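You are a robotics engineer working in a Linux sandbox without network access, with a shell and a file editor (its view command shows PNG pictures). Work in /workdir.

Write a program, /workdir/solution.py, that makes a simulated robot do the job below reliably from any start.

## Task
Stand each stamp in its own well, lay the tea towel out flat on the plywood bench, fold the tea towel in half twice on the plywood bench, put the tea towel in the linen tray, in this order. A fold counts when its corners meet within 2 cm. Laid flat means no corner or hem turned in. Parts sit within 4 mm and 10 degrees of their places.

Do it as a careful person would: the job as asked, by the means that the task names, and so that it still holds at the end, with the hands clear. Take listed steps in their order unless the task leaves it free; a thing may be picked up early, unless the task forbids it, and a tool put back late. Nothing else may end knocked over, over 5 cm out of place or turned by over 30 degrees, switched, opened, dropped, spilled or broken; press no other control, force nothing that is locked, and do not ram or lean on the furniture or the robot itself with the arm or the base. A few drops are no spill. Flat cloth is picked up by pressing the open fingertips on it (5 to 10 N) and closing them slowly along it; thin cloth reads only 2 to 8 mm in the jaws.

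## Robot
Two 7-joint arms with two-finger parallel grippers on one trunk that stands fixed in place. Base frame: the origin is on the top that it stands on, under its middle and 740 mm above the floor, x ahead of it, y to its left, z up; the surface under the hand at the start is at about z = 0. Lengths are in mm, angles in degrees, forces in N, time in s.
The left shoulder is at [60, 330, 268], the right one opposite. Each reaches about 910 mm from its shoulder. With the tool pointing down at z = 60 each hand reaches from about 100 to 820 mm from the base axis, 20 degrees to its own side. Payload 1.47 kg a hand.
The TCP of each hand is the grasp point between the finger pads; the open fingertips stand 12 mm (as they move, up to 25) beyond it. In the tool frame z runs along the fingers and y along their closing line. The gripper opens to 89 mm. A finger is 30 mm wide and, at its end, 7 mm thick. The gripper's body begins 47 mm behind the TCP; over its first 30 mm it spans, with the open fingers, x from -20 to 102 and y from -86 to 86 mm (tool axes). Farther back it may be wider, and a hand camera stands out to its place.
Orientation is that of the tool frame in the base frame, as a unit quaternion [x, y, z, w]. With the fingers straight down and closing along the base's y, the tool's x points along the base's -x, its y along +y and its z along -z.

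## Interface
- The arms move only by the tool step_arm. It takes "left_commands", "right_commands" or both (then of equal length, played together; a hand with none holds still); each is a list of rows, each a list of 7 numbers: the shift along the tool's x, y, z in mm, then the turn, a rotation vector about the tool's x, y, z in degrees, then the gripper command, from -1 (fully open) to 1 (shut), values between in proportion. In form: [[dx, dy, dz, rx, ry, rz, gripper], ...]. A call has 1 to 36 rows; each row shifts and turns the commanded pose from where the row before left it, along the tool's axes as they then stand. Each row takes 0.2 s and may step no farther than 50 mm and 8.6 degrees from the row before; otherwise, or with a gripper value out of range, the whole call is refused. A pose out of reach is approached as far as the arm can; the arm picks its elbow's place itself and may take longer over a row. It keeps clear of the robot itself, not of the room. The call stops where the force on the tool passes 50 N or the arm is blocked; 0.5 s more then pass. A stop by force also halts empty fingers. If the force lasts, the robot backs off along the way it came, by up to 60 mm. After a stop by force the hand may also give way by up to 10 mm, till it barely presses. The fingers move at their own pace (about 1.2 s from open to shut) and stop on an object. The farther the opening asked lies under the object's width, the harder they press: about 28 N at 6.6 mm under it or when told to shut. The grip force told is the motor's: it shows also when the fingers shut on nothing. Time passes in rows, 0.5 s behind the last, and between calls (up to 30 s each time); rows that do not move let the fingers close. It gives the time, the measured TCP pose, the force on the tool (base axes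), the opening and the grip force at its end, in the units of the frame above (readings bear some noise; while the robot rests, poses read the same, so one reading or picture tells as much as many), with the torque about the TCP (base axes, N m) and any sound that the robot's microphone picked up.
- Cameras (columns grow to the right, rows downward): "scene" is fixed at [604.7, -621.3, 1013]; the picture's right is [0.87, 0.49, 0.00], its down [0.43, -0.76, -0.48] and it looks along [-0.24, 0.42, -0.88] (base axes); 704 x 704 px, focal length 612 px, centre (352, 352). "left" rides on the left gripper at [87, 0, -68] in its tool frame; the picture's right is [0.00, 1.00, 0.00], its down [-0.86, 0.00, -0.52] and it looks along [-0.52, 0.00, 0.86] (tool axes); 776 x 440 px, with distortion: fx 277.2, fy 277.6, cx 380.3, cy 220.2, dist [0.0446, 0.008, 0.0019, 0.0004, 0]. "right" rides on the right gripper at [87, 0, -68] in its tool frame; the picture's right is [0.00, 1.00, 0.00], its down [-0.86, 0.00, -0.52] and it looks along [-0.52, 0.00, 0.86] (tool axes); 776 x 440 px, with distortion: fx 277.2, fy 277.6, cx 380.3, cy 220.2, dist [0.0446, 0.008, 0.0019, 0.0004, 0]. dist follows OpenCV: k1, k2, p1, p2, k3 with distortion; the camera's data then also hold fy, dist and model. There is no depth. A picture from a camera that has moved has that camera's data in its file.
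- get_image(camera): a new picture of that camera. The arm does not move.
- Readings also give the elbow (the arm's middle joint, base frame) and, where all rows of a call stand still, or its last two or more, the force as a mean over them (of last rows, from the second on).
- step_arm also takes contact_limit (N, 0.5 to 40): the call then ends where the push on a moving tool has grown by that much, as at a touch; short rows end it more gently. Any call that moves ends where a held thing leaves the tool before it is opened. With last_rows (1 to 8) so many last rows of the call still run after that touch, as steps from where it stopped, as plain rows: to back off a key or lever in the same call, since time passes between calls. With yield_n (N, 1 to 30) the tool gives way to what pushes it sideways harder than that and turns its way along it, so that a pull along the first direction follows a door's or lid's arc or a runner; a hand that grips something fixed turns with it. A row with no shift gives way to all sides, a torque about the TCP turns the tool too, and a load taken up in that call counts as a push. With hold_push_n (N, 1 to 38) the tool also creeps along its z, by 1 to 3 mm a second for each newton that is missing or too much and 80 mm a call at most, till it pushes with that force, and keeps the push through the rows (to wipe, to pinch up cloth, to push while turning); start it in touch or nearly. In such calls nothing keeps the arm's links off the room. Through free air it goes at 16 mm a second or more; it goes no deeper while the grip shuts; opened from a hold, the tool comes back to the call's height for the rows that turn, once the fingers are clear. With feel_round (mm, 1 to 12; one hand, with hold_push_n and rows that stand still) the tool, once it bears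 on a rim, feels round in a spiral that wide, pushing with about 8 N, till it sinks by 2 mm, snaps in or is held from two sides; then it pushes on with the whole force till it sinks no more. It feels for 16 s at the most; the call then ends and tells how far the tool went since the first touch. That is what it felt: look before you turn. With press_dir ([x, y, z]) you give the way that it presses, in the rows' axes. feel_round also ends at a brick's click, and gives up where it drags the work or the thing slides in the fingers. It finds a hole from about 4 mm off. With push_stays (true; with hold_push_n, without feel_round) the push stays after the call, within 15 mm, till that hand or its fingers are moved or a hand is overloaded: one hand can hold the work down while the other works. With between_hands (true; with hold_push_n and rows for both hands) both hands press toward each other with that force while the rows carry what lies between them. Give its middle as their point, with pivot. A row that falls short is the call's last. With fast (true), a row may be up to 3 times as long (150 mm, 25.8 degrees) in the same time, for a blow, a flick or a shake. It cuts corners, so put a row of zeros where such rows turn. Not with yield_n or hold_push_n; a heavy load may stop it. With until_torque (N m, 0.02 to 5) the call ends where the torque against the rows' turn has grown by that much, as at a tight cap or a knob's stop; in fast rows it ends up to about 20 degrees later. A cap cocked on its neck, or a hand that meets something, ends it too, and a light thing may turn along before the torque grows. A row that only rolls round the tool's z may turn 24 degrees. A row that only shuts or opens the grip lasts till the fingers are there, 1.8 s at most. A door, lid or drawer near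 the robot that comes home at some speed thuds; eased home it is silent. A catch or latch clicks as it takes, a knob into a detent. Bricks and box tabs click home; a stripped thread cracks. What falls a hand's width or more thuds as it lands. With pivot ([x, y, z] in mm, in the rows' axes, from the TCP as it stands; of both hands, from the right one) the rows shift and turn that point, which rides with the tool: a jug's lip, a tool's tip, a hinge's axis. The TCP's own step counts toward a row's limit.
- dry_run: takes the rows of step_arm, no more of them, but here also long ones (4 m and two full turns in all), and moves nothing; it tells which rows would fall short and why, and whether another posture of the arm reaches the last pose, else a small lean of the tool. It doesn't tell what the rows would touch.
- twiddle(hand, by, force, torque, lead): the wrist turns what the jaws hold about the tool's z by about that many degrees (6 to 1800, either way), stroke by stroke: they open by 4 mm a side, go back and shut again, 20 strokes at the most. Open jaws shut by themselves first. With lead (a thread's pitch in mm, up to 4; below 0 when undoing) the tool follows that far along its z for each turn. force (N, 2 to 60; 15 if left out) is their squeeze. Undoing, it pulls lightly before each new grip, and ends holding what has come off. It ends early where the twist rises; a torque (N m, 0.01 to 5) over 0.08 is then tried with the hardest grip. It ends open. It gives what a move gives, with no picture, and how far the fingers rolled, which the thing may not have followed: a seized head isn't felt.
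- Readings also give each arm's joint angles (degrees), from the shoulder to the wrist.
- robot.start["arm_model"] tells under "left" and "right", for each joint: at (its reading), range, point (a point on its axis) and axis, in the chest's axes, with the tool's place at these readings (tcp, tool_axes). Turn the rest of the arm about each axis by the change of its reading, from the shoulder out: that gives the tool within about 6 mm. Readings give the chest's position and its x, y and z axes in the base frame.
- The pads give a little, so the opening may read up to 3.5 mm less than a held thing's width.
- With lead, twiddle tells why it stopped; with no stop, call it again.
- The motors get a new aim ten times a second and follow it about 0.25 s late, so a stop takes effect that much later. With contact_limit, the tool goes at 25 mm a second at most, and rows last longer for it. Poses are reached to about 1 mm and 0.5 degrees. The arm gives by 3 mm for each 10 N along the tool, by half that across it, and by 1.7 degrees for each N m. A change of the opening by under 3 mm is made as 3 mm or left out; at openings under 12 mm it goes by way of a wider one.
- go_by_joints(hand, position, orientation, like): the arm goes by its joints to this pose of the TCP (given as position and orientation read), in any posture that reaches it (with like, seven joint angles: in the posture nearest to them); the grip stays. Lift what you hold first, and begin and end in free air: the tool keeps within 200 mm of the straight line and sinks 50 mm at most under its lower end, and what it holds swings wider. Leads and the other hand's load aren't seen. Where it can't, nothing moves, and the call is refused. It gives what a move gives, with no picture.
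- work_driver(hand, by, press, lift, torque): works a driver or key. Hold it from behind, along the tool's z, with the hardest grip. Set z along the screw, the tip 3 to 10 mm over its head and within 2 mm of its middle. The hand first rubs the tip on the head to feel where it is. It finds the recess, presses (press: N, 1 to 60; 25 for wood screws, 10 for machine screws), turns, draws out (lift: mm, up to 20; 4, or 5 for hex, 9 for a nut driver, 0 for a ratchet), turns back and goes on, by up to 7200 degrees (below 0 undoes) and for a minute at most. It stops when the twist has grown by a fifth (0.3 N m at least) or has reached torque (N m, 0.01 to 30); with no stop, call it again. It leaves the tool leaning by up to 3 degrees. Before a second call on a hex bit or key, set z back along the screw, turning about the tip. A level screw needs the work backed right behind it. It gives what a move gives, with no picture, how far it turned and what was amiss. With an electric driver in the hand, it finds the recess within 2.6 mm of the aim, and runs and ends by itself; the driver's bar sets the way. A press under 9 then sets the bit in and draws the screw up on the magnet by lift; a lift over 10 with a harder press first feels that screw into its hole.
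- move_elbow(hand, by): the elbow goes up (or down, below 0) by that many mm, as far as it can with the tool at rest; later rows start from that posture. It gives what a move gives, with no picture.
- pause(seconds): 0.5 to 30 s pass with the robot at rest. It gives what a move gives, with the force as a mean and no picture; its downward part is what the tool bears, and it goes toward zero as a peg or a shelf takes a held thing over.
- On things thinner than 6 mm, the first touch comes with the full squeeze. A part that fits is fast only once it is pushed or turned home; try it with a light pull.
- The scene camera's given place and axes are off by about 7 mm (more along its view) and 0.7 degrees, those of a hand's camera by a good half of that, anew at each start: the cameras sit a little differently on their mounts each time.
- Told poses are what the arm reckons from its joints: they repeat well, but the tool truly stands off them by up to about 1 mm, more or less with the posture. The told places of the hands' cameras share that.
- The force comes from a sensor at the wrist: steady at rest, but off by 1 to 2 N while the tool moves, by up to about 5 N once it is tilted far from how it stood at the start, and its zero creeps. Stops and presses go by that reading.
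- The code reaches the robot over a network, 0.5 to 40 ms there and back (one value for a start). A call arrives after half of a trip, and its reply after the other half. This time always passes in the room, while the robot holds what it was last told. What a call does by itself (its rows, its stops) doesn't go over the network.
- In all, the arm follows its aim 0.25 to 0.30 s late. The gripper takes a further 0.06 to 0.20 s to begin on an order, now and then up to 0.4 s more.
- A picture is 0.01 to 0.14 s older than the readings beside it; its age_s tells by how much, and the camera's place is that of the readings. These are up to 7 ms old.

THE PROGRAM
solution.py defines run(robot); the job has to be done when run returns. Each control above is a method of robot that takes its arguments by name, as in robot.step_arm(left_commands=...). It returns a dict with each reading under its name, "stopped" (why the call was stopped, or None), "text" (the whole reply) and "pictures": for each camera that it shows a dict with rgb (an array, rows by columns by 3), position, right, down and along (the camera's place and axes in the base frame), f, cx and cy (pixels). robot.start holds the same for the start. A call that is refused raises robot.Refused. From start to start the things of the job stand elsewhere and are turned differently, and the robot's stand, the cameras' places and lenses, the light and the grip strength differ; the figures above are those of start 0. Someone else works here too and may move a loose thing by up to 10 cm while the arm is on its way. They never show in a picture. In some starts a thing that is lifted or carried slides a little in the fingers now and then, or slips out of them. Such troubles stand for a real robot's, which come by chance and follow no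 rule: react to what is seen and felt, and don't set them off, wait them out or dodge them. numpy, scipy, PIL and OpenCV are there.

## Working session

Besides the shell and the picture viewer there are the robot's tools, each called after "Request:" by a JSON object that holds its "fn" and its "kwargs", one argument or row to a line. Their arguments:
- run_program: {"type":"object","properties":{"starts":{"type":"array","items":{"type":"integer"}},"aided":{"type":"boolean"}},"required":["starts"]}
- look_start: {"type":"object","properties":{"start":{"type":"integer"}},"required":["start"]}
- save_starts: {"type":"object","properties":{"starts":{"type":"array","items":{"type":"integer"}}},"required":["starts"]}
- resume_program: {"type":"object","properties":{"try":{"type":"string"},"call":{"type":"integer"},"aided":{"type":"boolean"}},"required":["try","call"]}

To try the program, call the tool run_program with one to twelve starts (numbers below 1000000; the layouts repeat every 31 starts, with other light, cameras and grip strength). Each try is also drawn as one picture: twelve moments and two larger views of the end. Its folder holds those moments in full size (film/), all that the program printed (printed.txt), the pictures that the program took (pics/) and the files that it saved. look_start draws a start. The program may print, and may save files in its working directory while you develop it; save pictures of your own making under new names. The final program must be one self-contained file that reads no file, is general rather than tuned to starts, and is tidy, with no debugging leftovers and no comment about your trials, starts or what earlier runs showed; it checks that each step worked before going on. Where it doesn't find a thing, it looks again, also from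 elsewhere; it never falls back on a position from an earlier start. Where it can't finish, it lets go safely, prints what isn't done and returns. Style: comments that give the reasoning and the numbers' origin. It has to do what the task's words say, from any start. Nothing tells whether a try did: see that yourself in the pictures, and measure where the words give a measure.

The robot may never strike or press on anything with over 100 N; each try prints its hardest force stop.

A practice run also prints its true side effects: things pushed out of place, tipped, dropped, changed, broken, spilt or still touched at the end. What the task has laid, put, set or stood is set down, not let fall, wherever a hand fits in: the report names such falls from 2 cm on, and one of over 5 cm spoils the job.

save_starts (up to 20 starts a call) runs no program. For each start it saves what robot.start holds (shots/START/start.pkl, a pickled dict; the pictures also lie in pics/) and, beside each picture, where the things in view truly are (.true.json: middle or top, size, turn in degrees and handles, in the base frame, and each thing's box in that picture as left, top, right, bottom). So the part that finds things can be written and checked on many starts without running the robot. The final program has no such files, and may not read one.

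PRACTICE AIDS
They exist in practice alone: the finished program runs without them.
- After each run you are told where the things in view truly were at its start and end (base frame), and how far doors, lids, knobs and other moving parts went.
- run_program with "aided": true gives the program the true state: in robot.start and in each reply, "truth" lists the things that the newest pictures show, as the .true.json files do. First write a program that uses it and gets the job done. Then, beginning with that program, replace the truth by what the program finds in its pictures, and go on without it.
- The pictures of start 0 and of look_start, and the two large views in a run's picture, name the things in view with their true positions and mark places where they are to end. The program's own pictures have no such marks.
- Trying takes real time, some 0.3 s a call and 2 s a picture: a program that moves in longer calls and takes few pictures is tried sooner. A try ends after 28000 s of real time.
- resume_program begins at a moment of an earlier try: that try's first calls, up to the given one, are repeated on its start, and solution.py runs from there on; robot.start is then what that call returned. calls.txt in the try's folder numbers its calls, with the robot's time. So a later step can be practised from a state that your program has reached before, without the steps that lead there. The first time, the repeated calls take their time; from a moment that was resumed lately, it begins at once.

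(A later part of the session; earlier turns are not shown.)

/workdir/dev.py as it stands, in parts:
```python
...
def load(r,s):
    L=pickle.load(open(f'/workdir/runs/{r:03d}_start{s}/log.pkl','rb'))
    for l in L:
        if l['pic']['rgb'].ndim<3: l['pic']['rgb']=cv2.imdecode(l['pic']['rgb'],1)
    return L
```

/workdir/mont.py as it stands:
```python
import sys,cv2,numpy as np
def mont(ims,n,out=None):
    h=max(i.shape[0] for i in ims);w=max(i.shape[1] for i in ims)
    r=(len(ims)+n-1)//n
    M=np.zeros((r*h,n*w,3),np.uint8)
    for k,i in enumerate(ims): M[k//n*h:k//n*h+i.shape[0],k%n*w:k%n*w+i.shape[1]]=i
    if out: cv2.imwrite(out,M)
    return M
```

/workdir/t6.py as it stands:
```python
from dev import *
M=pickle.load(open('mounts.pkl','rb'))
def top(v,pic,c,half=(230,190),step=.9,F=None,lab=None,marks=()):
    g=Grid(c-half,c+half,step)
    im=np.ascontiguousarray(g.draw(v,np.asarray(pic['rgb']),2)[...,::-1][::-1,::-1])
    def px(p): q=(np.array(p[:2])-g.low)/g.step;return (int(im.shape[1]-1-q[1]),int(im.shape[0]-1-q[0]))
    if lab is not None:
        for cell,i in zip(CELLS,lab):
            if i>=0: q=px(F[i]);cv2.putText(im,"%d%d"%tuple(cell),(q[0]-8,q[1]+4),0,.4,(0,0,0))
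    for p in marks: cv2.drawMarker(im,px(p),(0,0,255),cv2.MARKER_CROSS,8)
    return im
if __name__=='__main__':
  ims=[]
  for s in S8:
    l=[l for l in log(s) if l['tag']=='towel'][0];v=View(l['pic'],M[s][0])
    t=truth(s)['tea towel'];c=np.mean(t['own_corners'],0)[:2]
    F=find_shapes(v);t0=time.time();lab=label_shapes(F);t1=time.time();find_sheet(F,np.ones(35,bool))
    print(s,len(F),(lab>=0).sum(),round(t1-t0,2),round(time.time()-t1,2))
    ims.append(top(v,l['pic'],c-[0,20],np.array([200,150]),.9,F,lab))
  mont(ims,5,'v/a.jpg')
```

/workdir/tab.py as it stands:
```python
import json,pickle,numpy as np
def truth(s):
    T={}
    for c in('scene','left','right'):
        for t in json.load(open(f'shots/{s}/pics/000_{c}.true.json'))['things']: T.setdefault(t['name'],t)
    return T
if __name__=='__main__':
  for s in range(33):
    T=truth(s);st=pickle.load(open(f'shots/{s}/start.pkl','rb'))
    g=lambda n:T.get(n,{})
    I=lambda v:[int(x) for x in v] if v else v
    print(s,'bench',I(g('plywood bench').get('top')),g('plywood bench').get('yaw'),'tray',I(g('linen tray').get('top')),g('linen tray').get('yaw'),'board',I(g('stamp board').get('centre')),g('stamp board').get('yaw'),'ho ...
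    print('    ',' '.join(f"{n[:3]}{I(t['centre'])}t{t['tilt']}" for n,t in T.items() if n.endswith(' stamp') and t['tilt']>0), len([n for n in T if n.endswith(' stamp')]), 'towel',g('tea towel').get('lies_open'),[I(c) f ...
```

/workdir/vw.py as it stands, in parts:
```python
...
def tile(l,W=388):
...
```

```bash
cd /workdir && cat src/50_arms.py src/70_towel.py src/05_debug.py
```

```text
# ---------------------------------------------------------------- the arms

LEFT, RIGHT = "left", "right"
SHOULDER = {LEFT: np.array([60.0, 330.0]), RIGHT: np.array([60.0, -330.0])}
SHOULDER_HEIGHT = 268.0
WRIST, WRIST_OFFSET = 247.0, 76.0  # the wrist's bend lies that far behind the TCP and beside the tool's axis
DOWN = np.diag([-1.0, 1.0, -1.0])  # the tool's axes with the fingers straight down, at yaw 0
WIDE = 89.0                        # the gripper's full opening
TIP = 24.5                         # from the TCP to the ends of nearly shut fingers
CAMERA = np.array([87.0, 0.0, -68.0])  # the hand camera in the tool's axes


class Trouble(Exception):
    """A step didn't go as planned. The caller looks again and tries anew."""


def pose(point, yaw, opening, pitch=0.0, roll=0.0):
    """A hand's pose as seven numbers that can be interpolated. The camera looks along the yaw's
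    heading from behind the fingers; a pitch above 0 leans the hand over with the camera on top."""
    return np.array([*point, yaw, pitch, roll, opening], float)


def tool_axes(p):
    return Rotation.from_euler("ZYX", p[3:6], degrees=True).as_matrix() @ DOWN


def pose_of(position, axes, about_yaw, opening):
    yaw, pitch, roll = Rotation.from_matrix(axes @ DOWN).as_euler("ZYX", degrees=True)
    return pose(position, nearest(yaw, about_yaw), opening, pitch, roll)


def changed(p, z=None, opening=None, up=0.0, back=0.0):
    """A pose at another height or opening, raised, or drawn back along the fingers."""
    p = p.copy()
    p[:3] += np.array([0, 0, up]) - back * tool_axes(p)[:, 2]
    p[2] = p[2] if z is None else z
    p[6] = p[6] if opening is None else opening
    return p


def easy_yaw(hand, point):
    """The yaw at which the wrist is in the middle of its 175 degrees to either side."""
    return bearing(np.asarray(point)[:2] - SHOULDER[hand]) - 180


def tip_pose(hand, tip, yaw, opening, lean=(0.0, 0.0), level=False):
    """The pose with the fingertips at a point. The hand's top leans by `lean` (degrees toward x and y), and
    by as much more as the arm needs: upper arm and forearm make 649 mm, the elbow folds no tighter than
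    to 245 mm, and with a high wrist nearer than 300 mm it would stick out behind, at the wall.
    With `level` the hand only leans so that both fingertips stay equally high."""
    away = tip[:2] - SHOULDER[hand]
    toward = heading(yaw) if level else unit(away) if np.linalg.norm(away) > 450 else heading(0)
    for more in sorted(range(-40, 41), key=abs):
        axes = spin(np.cross([0, 0, 1], [*lean + more * toward, 0])) @ tool_axes(pose([0, 0, 0], yaw, 0))
        wrist = tip - (TIP + WRIST) * axes[:, 2] - [*SHOULDER[hand], SHOULDER_HEIGHT]
        out, up = np.hypot(*wrist[:2]), wrist[2]
        if out > 245 + 55 * ramp(up, 0, 180) and np.hypot(out - WRIST_OFFSET, up) < 635:
            break
    return pose_of(tip - TIP * axes[:, 2] + [0, 0, 15 * abs(axes[2, 0])], axes, yaw, opening)


class Arms:
    """Both arms, moved by poses. step_arm counts from the pose last commanded, and its readings
    scatter by 0.3 mm, so that pose is kept here and only drawn a little toward each reading."""

    def __init__(self, robot):
        self.robot, self.now = robot, robot.start
        self.mount = {hand: np.zeros(6) for hand in SHOULDER}
        self.poses = {hand: self.reading(hand, self.width(hand)) for hand in SHOULDER}

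    def width(self, hand):
        return self.now[hand + "_gripper_width"]

    def force(self, hand):
        return np.array(self.now[hand + "_force"], float)

    def pose(self, hand):
        return self.poses[hand].copy()

    def tip(self, hand):
        return changed(self.pose(hand), back=-TIP)[:3]

    def reading(self, hand, opening):
        """The measured pose, with the yaw counted on through full turns as the wrist has it."""
        position = self.now[hand + "_position"]
        wrist = self.now[hand + "_joint angles"][6] * (1 if hand == LEFT else -1)
        axes = Rotation.from_quat(self.now[hand + "_orientation"]).as_matrix()
        return pose_of(position, axes, easy_yaw(hand, position) + wrist, opening)

    def step(self, paths, **options):
        """One call of step_arm. Returns None on arrival, or else why it ended early."""
        self.now = self.robot.step_arm(
            **{hand + "_commands": self.rows(hand, path) for hand, path in paths.items()}, **options)
        ended, pressing = self.now["stopped"], "hold_push_n" in options
        for hand, path in paths.items():
            off = self.reading(hand, path[-1][6]) - path[-1]
            off[3] = off[3] if abs(off[3]) < 270 else nearest(off[3], 0)
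            if not (ended or pressing) and (np.linalg.norm(off[:3]) > 8 or np.abs(off[3:6]).max() > 5):
                ended = "the %s arm fell short" % hand
            self.poses[hand] = path[-1] + off * (1.0 if ended or pressing else 0.25)
        trace(self, paths)  #DBG
        return ended

    def rows(self, hand, poses):
        here = self.pose(hand)
        position, axes, rows = here[:3], tool_axes(here), []
        for p in poses:
            shift = (p[:3] - position) @ axes
            turn = Rotation.from_matrix(axes.T @ tool_axes(p)).as_rotvec(degrees=True)
            shift *= 49.5 / max(49.5, np.linalg.norm(shift))
            turn *= 8.55 / max(8.55, np.linalg.norm(turn))
            rows.append(np.round([*shift, *turn, np.clip(1 - 2 * p[6] / WIDE, -1, 1)], 4).tolist())
            position, axes = position + axes @ shift, axes @ spin(turn)
        return rows

    def move(self, paths, step=45.0, **options):
        """Take one hand or both through lists of poses, at up to `step` mm a row.
        Returns None on arrival, or else why the move ended early."""
        count = len(next(iter(paths.values())))
        points = np.array([[self.pose(hand), *path] for hand, path in paths.items()])
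        poses = []
        for i in range(count):
            change = points[:, i + 1] - points[:, i]
            rows = int(np.ceil(max(1, np.linalg.norm(change[:, :3], axis=1).max() / step,
                                   np.abs(change[:, 3:6]).sum(1).max() / 8.4)))
            poses += [points[:, i] + change * (row + 1) / rows for row in range(rows)]
        for first in range(0, len(poses), 35):
            part = np.array(poses[first:first + 35])
            if not options:
                part = np.concatenate([part, part[-1:]])  # a row of rest lets the late arm catch up
            ended = self.step({hand: part[:, i] for i, hand in enumerate(paths)}, **options)
            if ended and not self.now["stopped"]:  # an arm that only lagged gets there with a second call
                note("     short", self.now["text"][:200].replace("\n", " "))  #DBG
                here = np.array([self.pose(hand) for hand in paths])
                part = part[np.abs(part - here)[..., :6].sum((1, 2)).argmin():]
                ended = self.step({hand: part[:, i] for i, hand in enumerate(paths)}, **options)
            if ended:
                return ended
        return None

    def raise_elbow(self, hand):
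        """As the wrist turns, the elbow drifts sideways, toward the walls. At its highest it is back in line."""
        here = self.pose(hand)
        reach = (here[:3] - WRIST * tool_axes(here)[:, 2])[:2] - SHOULDER[hand]
        aside = turned(self.now[hand + "_elbow"][:2] - SHOULDER[hand], -bearing(reach))[1]
        if abs(aside) > 50:
            before = self.now[hand + "_elbow"]  #DBG
            self.now = self.robot.move_elbow(hand=hand, by=150)
            note("     elbow", hand, int(aside), before, self.now[hand + "_elbow"], self.reading(hand, here[6]) - here, self.now["time"])  #DBG

    def go(self, paths, step=45.0):
        """A move through free air, which has to arrive."""
        for hand, path in paths.items():
            if np.abs(np.array(path) - self.pose(hand))[:, :4].max() > 90:
                self.raise_elbow(hand)
        stopped = self.move(paths, step)
        if stopped:
            raise Trouble(stopped)

    def grip(self, openings, **options):
        """Move only the fingers; such a row lasts till they are there."""
        self.step({hand: [changed(self.pose(hand), opening=opening)] for hand, opening in openings.items()},
                  **options)

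    def travel(self, hand, aim, height):
        """Up to a height that clears everything, across, and down to a pose."""
        here = self.pose(hand)
        self.go({hand: [changed(here, z=max(here[2], height)), changed(aim, z=max(aim[2], height)), aim]})

    def look(self, hand):
        """A picture of the hand's camera, in which the places of its own fingers are known."""
        view = View(self.robot.get_image(camera=hand)["pictures"][hand], self.mount[hand])
        here, half = self.pose(hand), self.width(hand) / 2
        tip = 12 + (TIP - 11.5) * np.sqrt(max(1 - (2 * half / WIDE) ** 2, 0))  # they swing on an arc
        for side in (-1, 1):
            finger = [[x, side * y, z] for x in (-15, 15) for y, z in
                      ((half, tip), (half + 9, tip), (half, -30), (half + 30, -30))]
            view.cover(here[:3] + finger @ tool_axes(here).T)
        return view


# ---------------------------------------------------------------- seeing the towel

# The towel's own axes: u along its long hems, v along its short ones, from its middle. Both faces
# bear 7 by 5 shapes, and their colour steps on by one in a row and by three in a column.
TOWEL = np.array([422.0, 302.0])
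CELLS = np.array([(column, row) for column in range(7) for row in range(5)])
SPOTS = (CELLS - [3, 2]) * [56.5, 56.7]
INKS = (CELLS @ [1, 3]) % 8
INK_HUES = [(352, 15), (200, 240), (72, 149), (38, 72), (15, 38), (240, 298), (298, 352), (149, 200)]
INK_AREAS = np.array([450.0, 450, 300, 400, 450, 440, 280, 390])
BENCH_MAP = Grid([30, -520], [760, 420], 1.5)


def disc(diameter):
    """A round kernel of that many mm on the bench's map."""
    return cv2.getStructuringElement(cv2.MORPH_ELLIPSE, (int(diameter / BENCH_MAP.step) | 1,) * 2)


def find_shapes(image):
    """The print's shapes on the bench's map: rows of x, y, colour and the share of the shape that shows."""
    hue, saturation, value = cv2.split(cv2.cvtColor(image / 255, cv2.COLOR_RGB2HSV))
    saturation *= value > 0.2
    hue -= 6 * ramp(value, 0.96, 1.0) * (hue > 25) * (hue < 72)  # glare turns orange toward yellow
    ground = cv2.morphologyEx(saturation, cv2.MORPH_OPEN, disc(34))
    ink = saturation - ground
    # Half of a shape's strength marks its true border, however blurred the picture is.
    inked = (ink > 0.5 * cv2.dilate(ink, np.ones((7, 7)))) & (ink > 0.1) & (ground < 0.33)
    found = []
    for k, (low, high) in enumerate(INK_HUES):
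        mask = cv2.morphologyEx(np.uint8(inked & ((hue - low) % 360 < (high - low) % 360)),
                                cv2.MORPH_OPEN, np.ones((3, 3)))
        count, labels, boxes, middles = cv2.connectedComponentsWithStats(mask)
        for i in range(1, count):
            column, row, width, height, area = boxes[i]
            share = area * BENCH_MAP.step ** 2 / INK_AREAS[k]
            patch = np.s_[row:row + height, column:column + width]
            strength = saturation[patch][labels[patch] == i].max()
            if 0.2 < share < 1.9 and max(width, height) < 36 and strength > (0.48 if k in (YELLOW, ORANGE) else 0.22):
                found.append((*BENCH_MAP.low + BENCH_MAP.step * middles[i, ::-1], k, share))
    return np.array(found).reshape(-1, 4)


def readings_of(shapes):
    """All pairs of a shape's number and a cell that has its colour."""
    return np.nonzero(shapes[:, 2, None] == INKS)


def label_shapes(shapes):
    """Which shape lies in each cell of the print (-1: none), however the towel is crumpled.
    Cloth doesn't stretch, which rules readings out, and where it lies smooth, neighbours keep
    their spacing, which speaks for one. A beam search takes the shapes one by one."""
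    shape, cell = readings_of(shapes)
    places, shares = shapes[shape, :2], np.minimum(shapes[shape, 3] + 0.2, 1)
    apart = np.linalg.norm(places[:, None] - places, axis=-1)
    along = np.linalg.norm(SPOTS[cell][:, None] - SPOTS[cell], axis=-1)
    smooth = np.exp(-((apart - along) / 9) ** 2)
    gain = np.outer(shares, shares) * ((along < 60) * (0.3 + 0.7 * smooth) + (along // 20 == 3) * 0.5 * smooth)
    gain -= np.maximum(apart - 1.06 * along - 10, 0) / 8
    gain[along == 0] = -99
    gaps = np.linalg.norm(shapes[:, None, :2] - shapes[:, :2], axis=-1)
    order = [int(((gaps < 90) @ np.minimum(shapes[:, 3], 1)).argmax())]
    while len(order) < len(shapes):
        gap = gaps[order].min(0) / np.minimum(shapes[:, 3], 0.8)
        gap[order] = np.inf
        order.append(int(gap.argmin()))
    scores, chosen = np.zeros(1), np.zeros((1, len(shape)))
    for i in order:
        options = np.flatnonzero(shape == i)
        scores = np.column_stack([scores[:, None] + chosen @ gain[:, options] - 0.15, scores])
        beam, option = np.unravel_index(np.argsort(-scores, axis=None)[:1500], scores.shape)
        scores, chosen = scores[beam, option], chosen[beam]
        taken = option < len(options)
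        chosen[taken, options[option[taken]]] = 1
    labels = np.full(len(CELLS), -1)
    labels[cell[chosen[0] > 0]] = shape[chosen[0] > 0]
    return labels


class Sheet:
    """Where a smooth part of the towel lies; `face` is -1 where its other side is up."""

    def __init__(self, middle, yaw, face):
        self.middle, self.yaw, self.face = np.array(middle, float), yaw, face

    def point(self, own):
        return self.middle + turned(np.multiply(own, [1, self.face]), self.yaw)

    def own(self, points):
        return turned(points - self.middle, -self.yaw) * [1, self.face]


def sheet_through(own, places, face, weights=None):
    """The sheet that best brings points in the towel's own axes to these places."""
    weights = np.ones(len(own)) if weights is None else weights
    a, b = np.multiply(own, [1, face]) @ [1, 1j], np.asarray(places) @ [1, 1j]
    a0, b0 = np.average(a, weights=weights), np.average(b, weights=weights)
    yaw = np.degrees(np.angle((weights * (b - b0) * np.conj(a - a0)).sum()))
    return Sheet([b0.real, b0.imag] - turned([a0.real, a0.imag], yaw), yaw, face)


def misses(sheet, shapes):
    """For each cell, the distance from where it should lie to the nearest shape of its colour,
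    and that shape's number."""
    gaps = np.linalg.norm(sheet.point(SPOTS)[:, None] - shapes[:, :2], axis=-1)
    gaps[INKS[:, None] != shapes[:, 2]] = 999
    return gaps.min(1), gaps.argmin(1)


def find_sheet(shapes, cells, faces=(1, -1)):
    """The sheet on which most of these cells (a mask) show; None if fewer than four do."""
    shape, cell = readings_of(shapes)
    whole = cells[cell] & (shapes[shape, 3] > 0.6)
    places, own = shapes[shape[whole], :2], SPOTS[cell[whole]]
    apart, along = (np.linalg.norm(p[:, None] - p, axis=-1) for p in (places, own))
    pairs = np.argwhere(np.triu((np.abs(apart - along) < 7) & (along > 50) & (along < 90)))
    sheets = [sheet_through(own[pair], places[pair], face) for pair in pairs for face in faces]
    sheet = max(sheets, key=lambda s: ramp(misses(s, shapes)[0][cells], 18, 4).sum(), default=None)
    for reach in (18, 12, 12):
        if sheet is None:
            break
        gaps, numbers = misses(sheet, shapes)
        near = cells & (gaps < reach) & (shapes[numbers, 3] > 0.6)
        sheet = sheet_through(SPOTS[near], shapes[numbers[near], :2], sheet.face) if near.sum() > 3 else None
    return sheet


class Sighting:
    """What one picture shows of the towel, outside some boxes that hold other things."""

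    def __init__(self, view, boxes, z=2.0):
        self.image = BENCH_MAP.draw(view, view.rgb, z)
        self.hidden = ~view.shows(at_height(BENCH_MAP.xy, z))
        shapes = find_shapes(self.image)
        self.shapes = shapes[np.min([box_distance(shapes[:, :2], box) for box in boxes], 0) > 5]
        labels = label_shapes(self.shapes) if len(self.shapes) else np.full(len(CELLS), -1)
        self.known = labels >= 0
        if self.known.sum() < 4:
            raise Trouble("the tea towel isn't in sight")
        self.places = self.shapes[labels, :2]
        self.shares = self.shapes[labels, 3] * self.known
        # The colour cast varies, so tints are measured from the cloth's own in this very picture.
        tint = self.image / (self.image.sum(-1, keepdims=True) + 1)
        tint -= np.median(BENCH_MAP.read(tint, self.places[self.known, None] + ring(8, 24, 24)), (0, 1))
        self.tinge, self.warmth = np.linalg.norm(tint, axis=-1), tint @ [1, 0, -1]

    def trace(self, front, boxes):
        """The towel's outline: the pale patch round the print, short of the bench's front edge."""
        light = self.image.max(-1)
        other = self.hidden | (BENCH_MAP.xy[..., 0] > front - 4) | (light < 0.45 * np.median(light[~self.hidden]))
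        for box in boxes:
            other |= box_distance(BENCH_MAP.xy, box) < 2
        cells = (self.places[self.known] - BENCH_MAP.low) / BENCH_MAP.step
        blank = np.ones(light.shape, np.uint8)
        blank[tuple(np.int32(cells).T)] = 0
        away = cv2.distanceTransform(blank, cv2.DIST_L2, 5) * BENCH_MAP.step  # from the nearest shape
        # Sheen makes the wood pale in places, so each part of the hem is held against the wood next to it.
        bare = np.float32((away > 70) & ~other)
        wood, weight = (cv2.GaussianBlur(np.float32(part), (0, 0), 16) for part in (self.tinge * bare, bare))
        woodiness = self.tinge / np.maximum((wood + 0.002 * np.median(self.tinge[bare > 0])) / (weight + 0.002), 0.012)
        other |= (woodiness > 0.65) | (away > 100)
        sure = cv2.morphologyEx(np.uint8((woodiness < 0.25) & (away < 70) & ~other), cv2.MORPH_OPEN, disc(7))
        # Between the sure parts, the sharpest edge decides.
        pale = np.uint8(cv2.watershed(np.uint8(self.image), np.int32(sure + 2 * other)) == 1)
        border = max(cv2.findContours(pale, cv2.RETR_EXTERNAL, cv2.CHAIN_APPROX_SIMPLE)[0],
                     key=lambda line: sum(cv2.pointPolygonTest(line, cell[::-1].copy(), False) > 0 for cell in cells))
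        cloth = cv2.drawContours(np.zeros(pale.shape, np.float32), [border], 0, 1.0, cv2.FILLED)
        self.cloth = (cloth + cv2.dilate(cloth, np.ones((3, 3)))) / 2  # the watershed's line is half cloth
        points = BENCH_MAP.low + BENCH_MAP.step * border[:, 0, ::-1]
        middle, _, yaw = cv2.minAreaRect(np.float32(points))
        yaw = nearest(yaw, 0, 90)
        self.box = np.array(middle), yaw, np.ptp(turned(points, -yaw), axis=0)
        self.whole = not (self.hidden & (cv2.dilate(cloth, disc(12)) > 0)).any()
        return self

    def front_edge(self, beyond):
        """The x at which the wood's warm tint drops most, all along the bench."""
        warmth = self.warmth[:, ~self.hidden[BENCH_MAP.xy[:, 0, 0] > beyond].any(0)]
        drop = np.percentile(cv2.blur(warmth[:-6] - warmth[6:], (1, 5)), 60, axis=1)
        ahead = BENCH_MAP.xy[3:-3, 0, 0]
        return float(ahead[(drop * (ahead > beyond)).argmax()])

    def reach(self, point, direction, half=10.0):
        """How far the cloth goes on from a point, on a strip to both sides of a ray."""
        steps = np.arange(-24.5, 70)
        strip = point + steps[:, None, None] * direction + np.linspace(-half, half, 7)[:, None] * turned(direction, 90)
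        return float(np.percentile(BENCH_MAP.read(self.cloth, strip).sum(0), 65)) - 25

    def corner(self, guess, u, v):
        """The outline's corner near a guess; u and v point outward along its two hems."""
        inner = guess - 20 * (u + v)
        for way in (u, v, u, v):
            inner = inner + way * (self.reach(inner, way) - 20)
        return inner + 20 * (u + v)

    def box_corner(self, ahead, left):
        """A corner of the outline, by the signs of its side."""
        middle, yaw, size = self.box
        return self.corner(middle + turned(size / 2 * [ahead, left], yaw),
                           ahead * heading(yaw), left * heading(yaw + 90))

    def patch(self, column, row):
        """The sheet through the shapes round a cell, if they lie smooth; else None."""
        cells = (np.abs(CELLS - [column, row]).max(1) <= 1) & (self.shares > 0.6)
        if cells.sum() < 3 or np.ptp(CELLS[cells], axis=0).min() == 0:
            return None
        own, places = SPOTS[cells], self.places[cells]
        error, sheet = min(((np.linalg.norm(sheet.point(own) - places, axis=1).max(), sheet) for sheet in
                            (sheet_through(own, places, face) for face in (1, -1))), key=lambda pair: pair[0])
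        return sheet if error < 9 else None

    def lack(self, column, row):
        """By how much the margin outside a shape at the border falls short of its full width."""
        sheet, cell = self.patch(column, row), 5 * column + row
        if sheet is None or self.shares[cell] < 0.6:
            return np.inf
        margin = (TOWEL / 2 - np.abs(SPOTS[cell])) * np.sign(SPOTS[cell]) * [column in (0, 6), row in (0, 4)]
        ways = [way for way in (margin, margin * [1, 0], margin * [0, 1]) if way.any()]
        return max(np.linalg.norm(way) - self.reach(self.places[cell], unit(sheet.point(way) - sheet.middle),
                                                    2.0 if way.all() else 10.0) for way in ways)

    def flatness(self):
        """The worst fault of a towel that should lie flat, in mm: of a margin, or of the print's spacing."""
        if self.shares.min() < 0.6:
            return np.inf
        places = self.places.reshape(7, 5, 2)
        steps = np.concatenate([np.linalg.norm(np.diff(places, axis=axis), axis=-1).ravel() for axis in (0, 1)])
        return max(SPOTS[1, 1] - SPOTS[0, 1] - steps.min(),
                   *[self.lack(*cell) for cell in CELLS if cell[0] in (0, 6) or cell[1] in (0, 4)])


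TRAY_SIZE, TRAY_RIM, TRAY_FLOOR = (285.0, 215.0), 25.0, 4.0


def spot_tray(view, around, span):
    """The tray's box within `span` mm of a place, and how clearly it shows: white within its rim,
    wood outside."""
    grid = Grid(np.subtract(around, span + 198), np.add(around, span + 199), 3.0)
    hue, saturation, value = cv2.split(cv2.cvtColor(grid.draw(view, view.rgb, TRAY_RIM) / 255, cv2.COLOR_RGB2HSV))
    wood = np.median(saturation[(hue > 15) & (hue < 60) & (saturation > 0.2)])
    white = np.float32((1 - 2 * ramp(saturation / wood, 0.45, 0.75)) * (value > 0.3))
    cells = np.stack(np.mgrid[-66:67, -66:67], -1) * grid.step

    def likeness(yaw):
        outside = box_distance(cells, ([0, 0], yaw, TRAY_SIZE))
        pattern = np.float32(np.clip(-outside / 3, -1, 1) * np.where(np.abs(outside) < 15, 1, 0.1 * (outside < 0)))
        score = cv2.matchTemplate(white, pattern, cv2.TM_CCORR) / np.abs(pattern).sum()
        row, column = np.unravel_index(score.argmax(), score.shape)
        return float(score.max()), tuple(grid.xy[row + 66, column + 66]), yaw

    best = max(likeness(yaw) for yaw in range(-90, 90, 5))
    score, middle, yaw = max(likeness(best[2] + turn) for turn in range(-3, 4))
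    return (np.array(middle), yaw, TRAY_SIZE), score
import pickle, time  #DBG
np.set_printoptions(precision=1, suppress=True, linewidth=200)  #DBG
LOG, NOTES, TRUTH = [], [], {}  #DBG
def note(*a): NOTES.append(" ".join(map(str, a)))  #DBG
def say(*a): note(*a); print(*a)  #DBG
def remember(**k): LOG[-1].update(k)  #DBG
def picture(arms, c): arms.robot.get_image(camera=c)  #DBG
def trace(arms, hands): note("     t", arms.now["time"], "#%d" % arms.robot.calls, *["%s%s w%s F%s E%s" % (h[0], np.round(arms.pose(h)[:6], 1).tolist(), arms.width(h), arms.force(h).tolist(), np.int32(arms.now[h + "_elbow"]).tolist()) for h in hands], arms.now["stopped"] or "")  #DBG
def compare(s):  #DBG
    t = TRUTH.get(NAMES[s.k] + " stamp")  #DBG
    if t: note("  truth", NAMES[s.k], s.point([-5.25 * (s.k == 2), 0, 26]) - t["centre"], t["tilt"], round(s.tilt), round(nearest(bearing(s.axes[:, 0]) - t["yaw"] - [0, 0, 30, 30, 90, 90, 90, -18][s.k], 0, SYMMETRY[s.k]), 1))  #DBG
class Spy:  #DBG
    def __init__(self, r): self.r, self.start, self.Refused, self.calls, self.last = r, r.start, r.Refused, 0, r.start  #DBG
    def __getattr__(self, name):  #DBG
        def call(**k):  #DBG
            self.calls += 1  #DBG
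            out = getattr(self.r, name)(**k)  #DBG
            if name == "get_image":  #DBG
                T = {t["name"]: t for t in out.get("truth") or []}  #DBG
                TRUTH.update(T)  #DBG
                pic = dict(out["pictures"][k["camera"]])  #DBG
                pic["rgb"] = cv2.imencode(".png", np.ascontiguousarray(pic["rgb"]), [cv2.IMWRITE_PNG_COMPRESSION, 1])[1]  #DBG
                LOG.append(dict(cam=k["camera"], pic=pic, truth=T, call=self.calls, now={a: b for a, b in self.last.items() if a not in ("pictures", "truth", "arm_model")}))  #DBG
                note("     pic", len(LOG) - 1, k["camera"])  #DBG
            elif name != "dry_run": self.last = out  #DBG
            return out  #DBG
        return call  #DBG
    def save(self):  #DBG
        pickle.dump(LOG, open("log.pkl", "wb")); open("notes.txt", "w").write("\n".join(NOTES) + "\n")  #DBG
X = dict(bite=[0, 17, 20, 0, 28], scoop=[0, 4.5, 7, 0, 12], sweep=18, carry="spine", flips=0)  #DBG
def tw(tag, **k):  #DBG
    t = TRUTH.get("tea towel"); remember(tag=tag, **k); note("  TRUTH", tag, t and (t["lies_open"], t["top_z"], np.int32(t["own_corners"]).tolist()))  #DBG
def snap(arms, tag, cam): picture(arms, cam); tw(tag)  #DBG
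def gaps():  #DBG
    t = TRUTH.get("tea towel")  #DBG
    if t: c = np.array(t["own_corners"]); return [int(np.linalg.norm(c[i] - c[j])) for i, j in ((0, 1), (2, 3), (0, 3), (1, 2), (0, 2), (1, 3))]  #DBG
```

```bash
cd /workdir && cat src/00_head.py src/10_geom.py src/20_view.py; cat vw.py dev.py mk.py an5.py
```

```text
import cv2
import numpy as np
from scipy.spatial.transform import Rotation


# ---------------------------------------------------------------- geometry

def unit(v):
    v = np.asarray(v, float)
    return v / np.maximum(np.linalg.norm(v, axis=-1, keepdims=True), 1e-9)


def heading(deg):
    return np.array([np.cos(np.radians(deg)), np.sin(np.radians(deg))])


def bearing(v):
    return float(np.degrees(np.arctan2(v[1], v[0])))


def nearest(angle, to, period=360.0):
    """The angle, shifted by whole periods, that lies nearest to another."""
    return to + (angle - to + period / 2) % period - period / 2


def turned(points, deg):
    c, s = heading(deg)
    return np.asarray(points, float) @ np.array([[c, s], [-s, c]])


def at_height(points, z):
    points = np.asarray(points, float)
    return np.concatenate([points, np.broadcast_to(z, points.shape[:-1])[..., None]], -1)


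def spin(vector):
    """Rotation matrix of a rotation vector in degrees."""
    return cv2.Rodrigues(np.radians(np.asarray(vector, float)))[0]


def ring(count, rx, ry, first=0.0):
    a = np.radians(first + np.arange(count) * 360.0 / count)
    return np.stack([rx * np.cos(a), ry * np.sin(a)], -1)


def rectangle(length, width):
    return np.array([[1, 1], [-1, 1], [-1, -1], [1, -1]]) * [length / 2, width / 2]


def grown(polygon, by):
    """A convex, counter-clockwise polygon with every side moved outward."""
    side = unit(np.roll(polygon, -1, 0) - polygon)
    after = np.stack([side[:, 1], -side[:, 0]], -1)
    before = np.roll(after, 1, 0)
    return polygon + by * (after + before) / (1 + (after * before).sum(1, keepdims=True))


def along_edges(starts, ends, step):
    """Points about a step apart on straight edges: points, directions, edge numbers."""
    counts = np.maximum(1, np.round(np.linalg.norm(ends - starts, axis=1) / step)).astype(int)
    edge = np.repeat(np.arange(len(counts)), counts)
    share = (np.arange(len(edge)) - (np.cumsum(counts) - counts)[edge] + 0.5) / counts[edge]
    span = (ends - starts)[edge]
    return starts[edge] + share[:, None] * span, unit(span), edge


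def outline(polygon, step):
    return along_edges(polygon, np.roll(polygon, -1, 0), step)[:2]


def box_distance(points, box):
    """Distance from points to a box (middle, yaw, size) seen from above; below 0 inside it."""
    middle, yaw, size = box
    over = np.abs(turned(np.asarray(points)[..., :2] - middle, -yaw)) - np.asarray(size) / 2
    return np.linalg.norm(np.maximum(over, 0), axis=-1) + np.minimum(over.max(-1), 0)


def within(points, polygon, margin=0.0):
    """Which points lie in a convex, counter-clockwise polygon that has grown by `margin`."""
    side = unit(np.roll(polygon, -1, 0) - polygon)
    offset = points[..., None, :] - polygon
    return (offset[..., 0] * side[:, 1] - offset[..., 1] * side[:, 0]).max(-1) < margin


def hull_of(points):
    """Numbers of the points that form their convex hull, counter-clockwise."""
    return cv2.convexHull(np.float32(points), returnPoints=False).ravel()


def crossing(origins, directions):
    """The point nearest to several rays."""
    flat = [np.eye(3) - np.outer(d, d) for d in directions]
    return np.linalg.lstsq(np.concatenate(flat), np.concatenate([f @ o for f, o in zip(flat, origins)]),
                           rcond=None)[0]


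def solve(residuals, start, rounds=3):
    """Gauss-Newton on a few parameters that are all of the order of mm and degrees."""
    x = np.array(start, float)
    for _ in range(rounds):
        r = residuals(x)
        jacobian = np.stack([(residuals(x + 0.01 * e) - r) / 0.01 for e in np.eye(len(x))], 1)
        x -= np.linalg.solve(jacobian.T @ jacobian + 1e-4 * np.eye(len(x)), jacobian.T @ r)
    return x


# ---------------------------------------------------------------- pictures

# The handles, the wells' rims and the towel's print share eight colours, in this order.
RED, BLUE, GREEN, YELLOW, ORANGE, PURPLE, PINK, TEAL = range(8)
PAINTS = [(225, 85, 75), (75, 115, 195), (90, 165, 85), (240, 200, 60),
          (245, 165, 85), (165, 115, 205), (245, 165, 200), (95, 195, 195)]
# Where each lies in hue (degrees) and saturation, from deep shade to glare. Wood borders on
# orange and yellow, and the board on teal, so these three begin at a higher saturation.
GAMUTS = [[(-2, .33), (12, .40), (15, 1), (-12, 1), (-12, .58), (-1, .54)],
          [(201, .25), (238, .2), (238, 1), (201, 1)],
          [(78, .28), (140, .22), (147, .4), (147, 1), (78, 1)],
          [(33, .72), (45, .52), (56, .38), (68, .36), (68, 1), (32, 1)],
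          [(16, .5), (25, .56), (32, .68), (32, 1), (16, 1)],
          [(246, .15), (292, .14), (316, .38), (300, 1), (246, 1)],
          [(294, .07), (338, .08), (358, .36), (358, .54), (334, .6), (302, .2)],
          [(152, .36), (197, .37), (197, 1), (152, 1)]]


def gamut_table(corners):
    """A gamut with soft borders, to be looked up by saturation (per cent) and hue."""
    table = np.zeros((101, 3 * 360), np.float32)
    cv2.fillPoly(table, [np.int32(np.multiply(corners, [1, 100]) + [360, 0])], 1.0)
    return cv2.GaussianBlur(table, (0, 0), 1.8).reshape(101, 3, 360).sum(1)


GAMUT_TABLES = [gamut_table(corners) for corners in GAMUTS]


def sample(image, pixels):
    """Bilinear look-up at an array of (column, row); zero outside the picture."""
    flat = np.asarray(pixels, np.float32).reshape(-1, 2)
    count = len(flat)
    rows = np.zeros((count // 1024 + 1, 1024, 2), np.float32)  # remap takes no long rows
    rows.reshape(-1, 2)[:count] = flat
    values = cv2.remap(image, rows, None, cv2.INTER_LINEAR)
    values = values.reshape(-1, *image.shape[2:])[:count]
    return values.reshape(*np.shape(pixels)[:-1], *image.shape[2:])


def ramp(value, low, high):
    return np.clip((value - low) / (high - low), 0, 1)


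class View:
    """A picture and its camera. `mount` corrects the told place of the camera:
    a shift (mm) and a turn (degrees), both in the camera's own axes."""

    def __init__(self, picture, mount=np.zeros(6)):
        self.rgb = cv2.GaussianBlur(np.asarray(picture["rgb"], np.float32), (0, 0), 0.8)
        u, _, vt = np.linalg.svd(np.array([picture[k] for k in ("right", "down", "along")], float))
        self.told = np.array(picture["position"], float), u @ vt
        self.focal = np.array([picture["f"], picture.get("fy", picture["f"])], float)
        self.centre = np.array([picture["cx"], picture["cy"]], float)
        self.dist = np.array(picture.get("dist", np.zeros(5)), float)
        self.hsv = cv2.cvtColor(self.rgb / 255, cv2.COLOR_RGB2HSV)
        self.maps = {}
        self.covers = []  # outlines (pixels) of things that are known to stand in the way
        self.remount(mount)

    def remount(self, mount):
        position, axes = self.told
        self.position = position + mount[:3] @ axes
        self.axes = spin(mount[3:]).T @ axes

    def project(self, points):
        q = (np.asarray(points, float) - self.position) @ self.axes.T
        x, y = (q[..., i] / np.maximum(q[..., 2], 1.0) for i in (0, 1))
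        k1, k2, p1, p2, k3 = self.dist
        r = np.minimum(x * x + y * y, 9.0)
        radial = 1 + r * (k1 + r * (k2 + r * k3))
        return np.stack([x * radial + 2 * p1 * x * y + p2 * (r + 2 * x * x),
                         y * radial + 2 * p2 * x * y + p1 * (r + 2 * y * y)], -1) * self.focal + self.centre

    def rays(self, pixels):
        """Directions in the base frame in which these pixels look."""
        lens = np.array([[self.focal[0], 0, self.centre[0]], [0, self.focal[1], self.centre[1]], [0, 0, 1]])
        flat = cv2.undistortPoints(np.reshape(pixels, (-1, 1, 2)).astype(float), lens, self.dist)
        return unit(at_height(flat.reshape(np.shape(pixels)), 1.0) @ self.axes)

    def scale(self, point):
        """Pixels per mm at a point."""
        return self.focal[0] / max((point - self.position) @ self.axes[2], 20.0)

    def sees(self, points, margin=3):
        pixels = self.project(points)
        return ((pixels >= margin) & (pixels < np.array(self.rgb.shape[1::-1]) - margin)).all(-1)

    def cover(self, points):
        pixels = self.project(points)
        self.covers.append(pixels[hull_of(pixels)])

    def shows(self, points, margin=3):
        """Which points are in the picture with nothing known in front of them."""
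        shown, pixels = self.sees(points, margin), self.project(points)
        for polygon in self.covers:
            shown = shown & ~within(pixels, polygon, margin)
        return shown

    def colour(self, k):
        """How surely each pixel has colour k, from 0 to 1."""
        if k not in self.maps:
            hue, saturation, value = cv2.split(self.hsv)
            inside = GAMUT_TABLES[k][np.int32(saturation * 100 + 0.5), np.int32(hue + 0.5) % 360]
            self.maps[k] = np.float32(inside * ramp(value, 0.18, 0.28))  # black has no hue to trust
        return self.maps[k]

    def across(self, points, directions):
        """Pixels of points on edges, and the edges' normals in the picture."""
        pixels = self.project(points)
        along = unit(self.project(points + 0.5 * directions) - pixels)
        return pixels, np.stack([along[..., 1], -along[..., 0]], -1)

    def contrast(self, pixels, normals):
        """Change of colour over two pixels across an edge, relative to the brightness there."""
        a, b = sample(self.rgb, pixels + normals), sample(self.rgb, pixels - normals)
        return np.linalg.norm(a - b, axis=-1) / (np.linalg.norm(a + b, axis=-1) / 2 + 60)

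    def snap(self, points, directions, reach, width=0.0):
        """The picture's edges within `reach` pixels of a model's: pixels, normals, weights.
        With a `width` (mm, on level ground) it finds the middle of painted lines instead."""
        pixels, normals = self.across(points, directions)
        steps = np.linspace(-reach, reach, 2 * int(2 * reach) + 1)
        line = pixels[:, None] + steps[:, None] * normals[:, None]
        strength = self.contrast(line, normals[:, None])
        if width:
            border = self.project(points + width / 2 * np.cross(directions, [0, 0, 1])) - pixels
            border = ((border * normals).sum(-1, keepdims=True) * normals)[:, None]
            strength = np.sqrt(self.contrast(line + border, normals[:, None])
                               * self.contrast(line - border, normals[:, None]))
        peak = np.zeros_like(strength, bool)
        peak[:, 1:-1] = (strength[:, 1:-1] >= strength[:, :-2]) & (strength[:, 1:-1] > strength[:, 2:])
        best = (np.sqrt(strength) * peak * np.exp(-(steps / reach) ** 2)).argmax(1)
        each, inner = np.arange(len(best)), np.clip(best, 1, len(steps) - 2)
        before, top, after = (strength[each, inner + i] for i in (-1, 0, 1))
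        fine = np.clip(0.5 * (after - before) / np.maximum(2 * top - before - after, 1e-6), -1, 1)
        offset = steps[inner] + fine * (steps[1] - steps[0])
        weight = peak[each, best] * ramp(top, 0.02, 0.12) * self.shows(points)
        weight = weight / (1 + (2 * offset / reach) ** 2)
        return pixels + offset[:, None] * normals, normals, np.sqrt(weight)

    def misfit(self, points, found):
        pixels, normals, weights = found
        return ((self.project(points) - pixels) * normals).sum(-1) * weights


class Grid:
    """A map of the bench from above, with cells of `step` mm; rows run along x."""

    def __init__(self, low, high, step):
        self.low, self.step = np.array(low, float), step
        self.xy = np.stack(np.meshgrid(np.arange(low[0], high[0], step),
                                       np.arange(low[1], high[1], step), indexing="ij"), -1)

    def pixels(self, view, z):
        return view.project(at_height(self.xy, z)).astype(np.float32)

    def draw(self, view, image, z):
        return sample(image, self.pixels(view, z))

    def read(self, image, points):
        return sample(image, ((np.asarray(points)[..., :2] - self.low) / self.step)[..., ::-1])

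    def peak(self, image):
        return self.xy[np.unravel_index(image.argmax(), image.shape)]
# vw.py run start [tags...] : montage of the logged pictures
from dev import *
from t6 import top
def tile(l,W=388):
    v=View(l['pic'],l.get('mount',np.zeros(6)))
    if 'top' in l:
        t=l['truth'].get('tea towel');im=top(v,l['pic'],np.array(l['top']),np.array([250,200]),400/W*1.0,marks=t['own_corners'] if t else ())
    else:
        im=np.ascontiguousarray(l['pic']['rgb'][...,::-1])
        if l['cam']!='scene': im=np.ascontiguousarray(im[:,168:608])
        im=cv2.resize(im,(W,W),interpolation=cv2.INTER_AREA)
    cv2.putText(im,f"{l.get('tag')} {l['cam'][0]}",(3,14),0,.5,(255,0,0));return im
if __name__=='__main__':
    r=int(sys.argv[1]);tags=sys.argv[4:];n=int(sys.argv[3]);ims=[]
    for s in sys.argv[2].split(','):
        for l in load(r,int(s)):
            if l.get('tag') and (not tags or l['tag'] in tags or l['tag']+l['cam'][0] in tags):
                im=tile(l,min(388,1600//n));cv2.putText(im,s,(3,30),0,.5,(255,0,0));ims.append(im)
    mont(ims,n,'v/a.jpg')
import glob,pickle,time,json,os,sys
from mont import mont
for _f in sorted(glob.glob('/workdir/src/[0-8]*.py')): exec(compile(open(_f).read(),_f,'exec'),globals())
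np.set_printoptions(precision=2,suppress=True,linewidth=200)
from tab import truth
S8=[2,3,4,6,8,9,18,20,25,28]
def log(s,r=8): return pickle.load(open(f'/workdir/runs/{r:03d}_start{s}/log.pkl','rb'))

def load(r,s):
    L=pickle.load(open(f'/workdir/runs/{r:03d}_start{s}/log.pkl','rb'))
    for l in L:
        if l['pic']['rgb'].ndim<3: l['pic']['rgb']=cv2.imdecode(l['pic']['rgb'],1)
    return L
import subprocess,py_compile
def mk(exp,V):
    open('/workdir/solution.py','w').write(subprocess.getoutput(f'cat /workdir/src/*.py /workdir/x2/ident.py {exp}')+'\nVAR=%r\n'%V);py_compile.compile('/workdir/solution.py',doraise=True)
import re,sys,numpy as np
from dev import load
r=int(sys.argv[1]);V=eval(re.search(r'VAR=(.*)',open(f'runs/{r:03d}_start0/solution.py').read()).group(1))
for s,v in V.items():
    N=open(f'runs/{r:03d}_start{s}/notes.txt').read()
    if 'EXP grip F1' not in N: continue
    N=N[N.index('EXP grip F1'):];N=N[:N.index('EXP F1')];print(s,v['f1'],v.get('apex'),v.get('round'),re.search(r'F1 (\[.*?\])',N).group(1),re.search(r'EXP laid.*?(\[\[.*)',N).group(1))
    T={}
    for t,c in re.findall(r'TRUTH (\w+) \([\d.]+, [\d.]+, (\[\[.*?\]\])',N): T[t]=np.array(eval(c))
    c=T['pinched'];far=np.argsort(c[:,0])[2:];near=np.argsort(c[:,0])[:2];far=far[np.argsort(-c[far,1])];near=near[np.argsort(-c[near,1])]
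    for k in (0,1): print('   bot',*[f"{t[:3]}{T[t][near[k]].tolist()}" for t in ('dragged','apex','near','laid','open')],' top',*[f"{t[:3]}{T[t][far[k]].tolist()}" for t in ('pinched','laid','open')],'d',(T['F1'][far[k]]-T['F1'][near[k]]).tolist())
```

```bash
cd /workdir && python an5.py 19; python vw.py 19 0,5,18,26 4 laid open
```

```text
0 (17, 38, 22, (30, 45, 5)) 0.96 1 [2.3, 2.3] [[296, 96, 5], [291, -180, 5]]
   bot dra[279, 114, 17] ape[275, 114, 17] nea[275, 114, 17] lai[263, 116, 15] ope[250, 116, 2]  top pin[561, 77, 2] lai[296, 111, 6] ope[242, 115, 16] d [-8, -1, 14]
   bot dra[266, -197, 16] ape[269, -197, 16] nea[270, -197, 16] lai[261, -193, 4] ope[249, -193, 5]  top pin[554, -230, 2] lai[292, -197, 6] ope[199, -182, 9] d [-49, 11, 6]
1 (25, 46, 36, (30, 55, 6)) 0.96 1 [3.3, 7.6] [[305, 123, 6], [302, -140, 5]]
   bot dra[266, 145, 16] ape[269, 145, 16] nea[269, 145, 16] lai[270, 145, 17] ope[239, 137, 10]  top pin[557, 182, 1] lai[307, 141, 7] ope[241, 113, 50] d [-36, -11, 4]
   bot dra[270, -163, 1] ape[266, -161, 1] nea[266, -161, 1] lai[266, -161, 1] ope[270, -167, 1]  top pin[574, -113, 4] lai[303, -152, 6] ope[266, -169, 14] d [-4, -2, 13]
5 (25, 38, 22, (30, 40, 0)) 0.96 0 [1.9, 2.9] [[290, 69, 5], [287, -192, 5]]
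   bot dra[263, 92, 16] ape[269, 92, 16] nea[269, 92, 16] lai[269, 93, 15] ope[254, 93, 9]  top pin[564, 130, 13] lai[290, 91, 17] ope[241, 85, 4] d [-13, -8, -5]
   bot dra[273, -215, 15] ape[266, -214, 14] nea[266, -214, 14] lai[258, -214, 14] ope[252, -215, 12]  top pin[553, -171, 2] lai[288, -212, 6] ope[263, -214, 15] d [11, 1, 3]
18 (17, 46, 36, (30, 55, 2)) 0.96 1 [2.8, 2.8] [[310, 96, 5], [301, -182, 5]]
   bot dra[277, 113, 16] ape[274, 113, 15] nea[275, 113, 15] lai[277, 116, 15] ope[274, 119, 12]  top pin[510, 61, 17] lai[310, 96, 20] ope[283, 99, 19] d [9, -20, 7]
   bot dra[264, -197, 17] ape[265, -197, 17] nea[265, -197, 16] lai[263, -189, 15] ope[205, -180, 16]  top pin[496, -233, 2] lai[300, -200, 5] ope[246, -194, 7] d [41, -14, -9]
22 (17, 38, 22, (30, 45, 5)) 1.0 1 [2.0, 2.4] [[290, 76, 5], [285, -199, 5]]
   bot dra[261, 93, 16] ape[269, 94, 16] nea[269, 94, 16] lai[257, 93, 5] ope[238, 90, 7]  top pin[564, 132, 15] lai[290, 93, 19] ope[228, 54, 47] d [-48, -13, -1]
   bot dra[270, -216, 15] ape[263, -216, 16] nea[263, -216, 15] lai[265, -217, 17] ope[245, -219, 2]  top pin[557, -173, 1] lai[285, -214, 6] ope[245, -220, 18] d [0, -1, 16]
26 (25, 46, 36, (30, 55, 6)) 1.0 0 [2.3, 3.7] [[313, 74, 6], [303, -187, 6]]
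   bot dra[276, 100, 16] ape[278, 100, 16] nea[278, 100, 16] lai[279, 99, 16] ope[269, 99, 11]  top pin[559, 117, 7] lai[315, 99, 14] ope[252, 94, 21] d [-17, -5, 10]
   bot dra[271, -210, 17] ape[268, -210, 16] nea[267, -210, 16] lai[260, -212, 16] ope[257, -211, 15]  top pin[554, -185, 2] lai[303, -204, 7] ope[275, -203, 16] d [18, 8, 1]
30 (25, 38, 22, (30, 40, 0)) 1.0 1 [2.0, 2.6] [[305, 32, 6], [297, -229, 5]]
   bot dra[280, 57, 16] ape[283, 57, 16] nea[284, 57, 16] lai[278, 58, 15] ope[226, 54, 12]  top pin[559, 72, 10] lai[306, 54, 15] ope[269, 55, 14] d [43, 1, 2]
   bot dra[278, -253, 17] ape[275, -253, 17] nea[275, -253, 17] lai[274, -253, 17] ope[263, -255, 10]  top pin[550, -218, 10] lai[298, -235, 13] ope[270, -239, 19] d [7, 16, 9]
16 (17, 46, 36, (30, 55, 2)) 1.0 1 [7.5, 3.3] [[307, 16, 5], [298, -260, 5]]
   bot dra[262, 31, 1] ape[271, 32, 1] nea[272, 32, 1] lai[276, 43, 1] ope[268, 43, 1]  top pin[558, 62, 13] lai[310, 26, 16] ope[231, 29, 8] d [-37, -14, 7]
   bot dra[276, -275, 15] ape[264, -273, 15] nea[262, -273, 15] lai[258, -270, 12] ope[225, -267, 4]  top pin[544, -233, 13] lai[297, -271, 17] ope[231, -274, 10] d [6, -7, 6]
15 (17, 38, 22, (30, 45, 5)) 0.96 0 [2.4, 2.4] [[298, 15, 5], [288, -262, 5]]
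   bot dra[279, 32, 16] ape[277, 32, 15] nea[277, 32, 15] lai[272, 33, 15] ope[273, 35, 11]  top pin[557, -9, 2] lai[299, 28, 5] ope[280, 32, 14] d [7, -3, 3]
   bot dra[264, -278, 15] ape[266, -278, 15] nea[266, -278, 15] lai[259, -275, 15] ope[251, -275, 5]  top pin[547, -315, 1] lai[288, -279, 5] ope[230, -270, 11] d [-21, 5, 6]
7 (25, 46, 36, (30, 55, 6)) 0.96 1 [2.9, 2.4] [[311, -19, 5], [300, -282, 5]]
   bot dra[277, 6, 18] ape[277, 5, 18] nea[277, 5, 18] lai[281, 8, 18] ope[266, 11, 9]  top pin[556, -33, 2] lai[312, 0, 6] ope[266, 8, 20] d [0, -3, 11]
   bot dra[264, -305, 15] ape[264, -305, 15] nea[264, -305, 15] lai[262, -297, 16] ope[242, -300, 8]  top pin[547, -339, 1] lai[300, -307, 5] ope[209, -291, 12] d [-33, 9, 4]
17 (25, 38, 22, (30, 40, 0)) 0.96 1 [2.4, 2.4] [[301, -25, 5], [288, -288, 5]]
   bot dra[283, -1, 17] ape[281, -1, 17] nea[281, -1, 17] lai[287, 0, 17] ope[271, 4, 8]  top pin[558, -39, 3] lai[303, -2, 6] ope[277, 3, 18] d [6, -1, 10]
   bot dra[265, -311, 15] ape[266, -311, 15] nea[266, -311, 15] lai[252, -299, 5] ope[236, -298, 7]  top pin[550, -348, 2] lai[288, -312, 6] ope[220, -298, 19] d [-16, 0, 12]
```

View /workdir/v/a.jpg

```text
read_image /workdir/v/a.jpg failed: ret.returncode=1, ret.stderr=b'convert: the picture is 1552x5044 pixels; each side may be at most 4096\n'
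```

```bash
cd /workdir && cat > vw2.py <<'E'
# vw2.py run starts ncols after tags : like vw but only pictures after the n-th occurrence of a tag
from dev import *
from vw import tile
r=int(sys.argv[1]);n=int(sys.argv[3]);a,b=sys.argv[4].split(':');tags=sys.argv[5:];ims=[]
for s in sys.argv[2].split(','):
    on=False
    for l in load(r,int(s)):
        t=l.get('tag')
        if t==a: on=True
        if on and t and (not tags or t in tags or t+l['cam'][0] in tags):
            im=tile(l,min(388,1600//n));cv2.putText(im,s,(3,30),0,.5,(255,0,0));ims.append(im)
        if on and t==b: break
mont(ims,n,'v/a.jpg')
E
python vw2.py 19 0,5,18,26 5 near:F1 laid open F1
```

```text
(no output)
```

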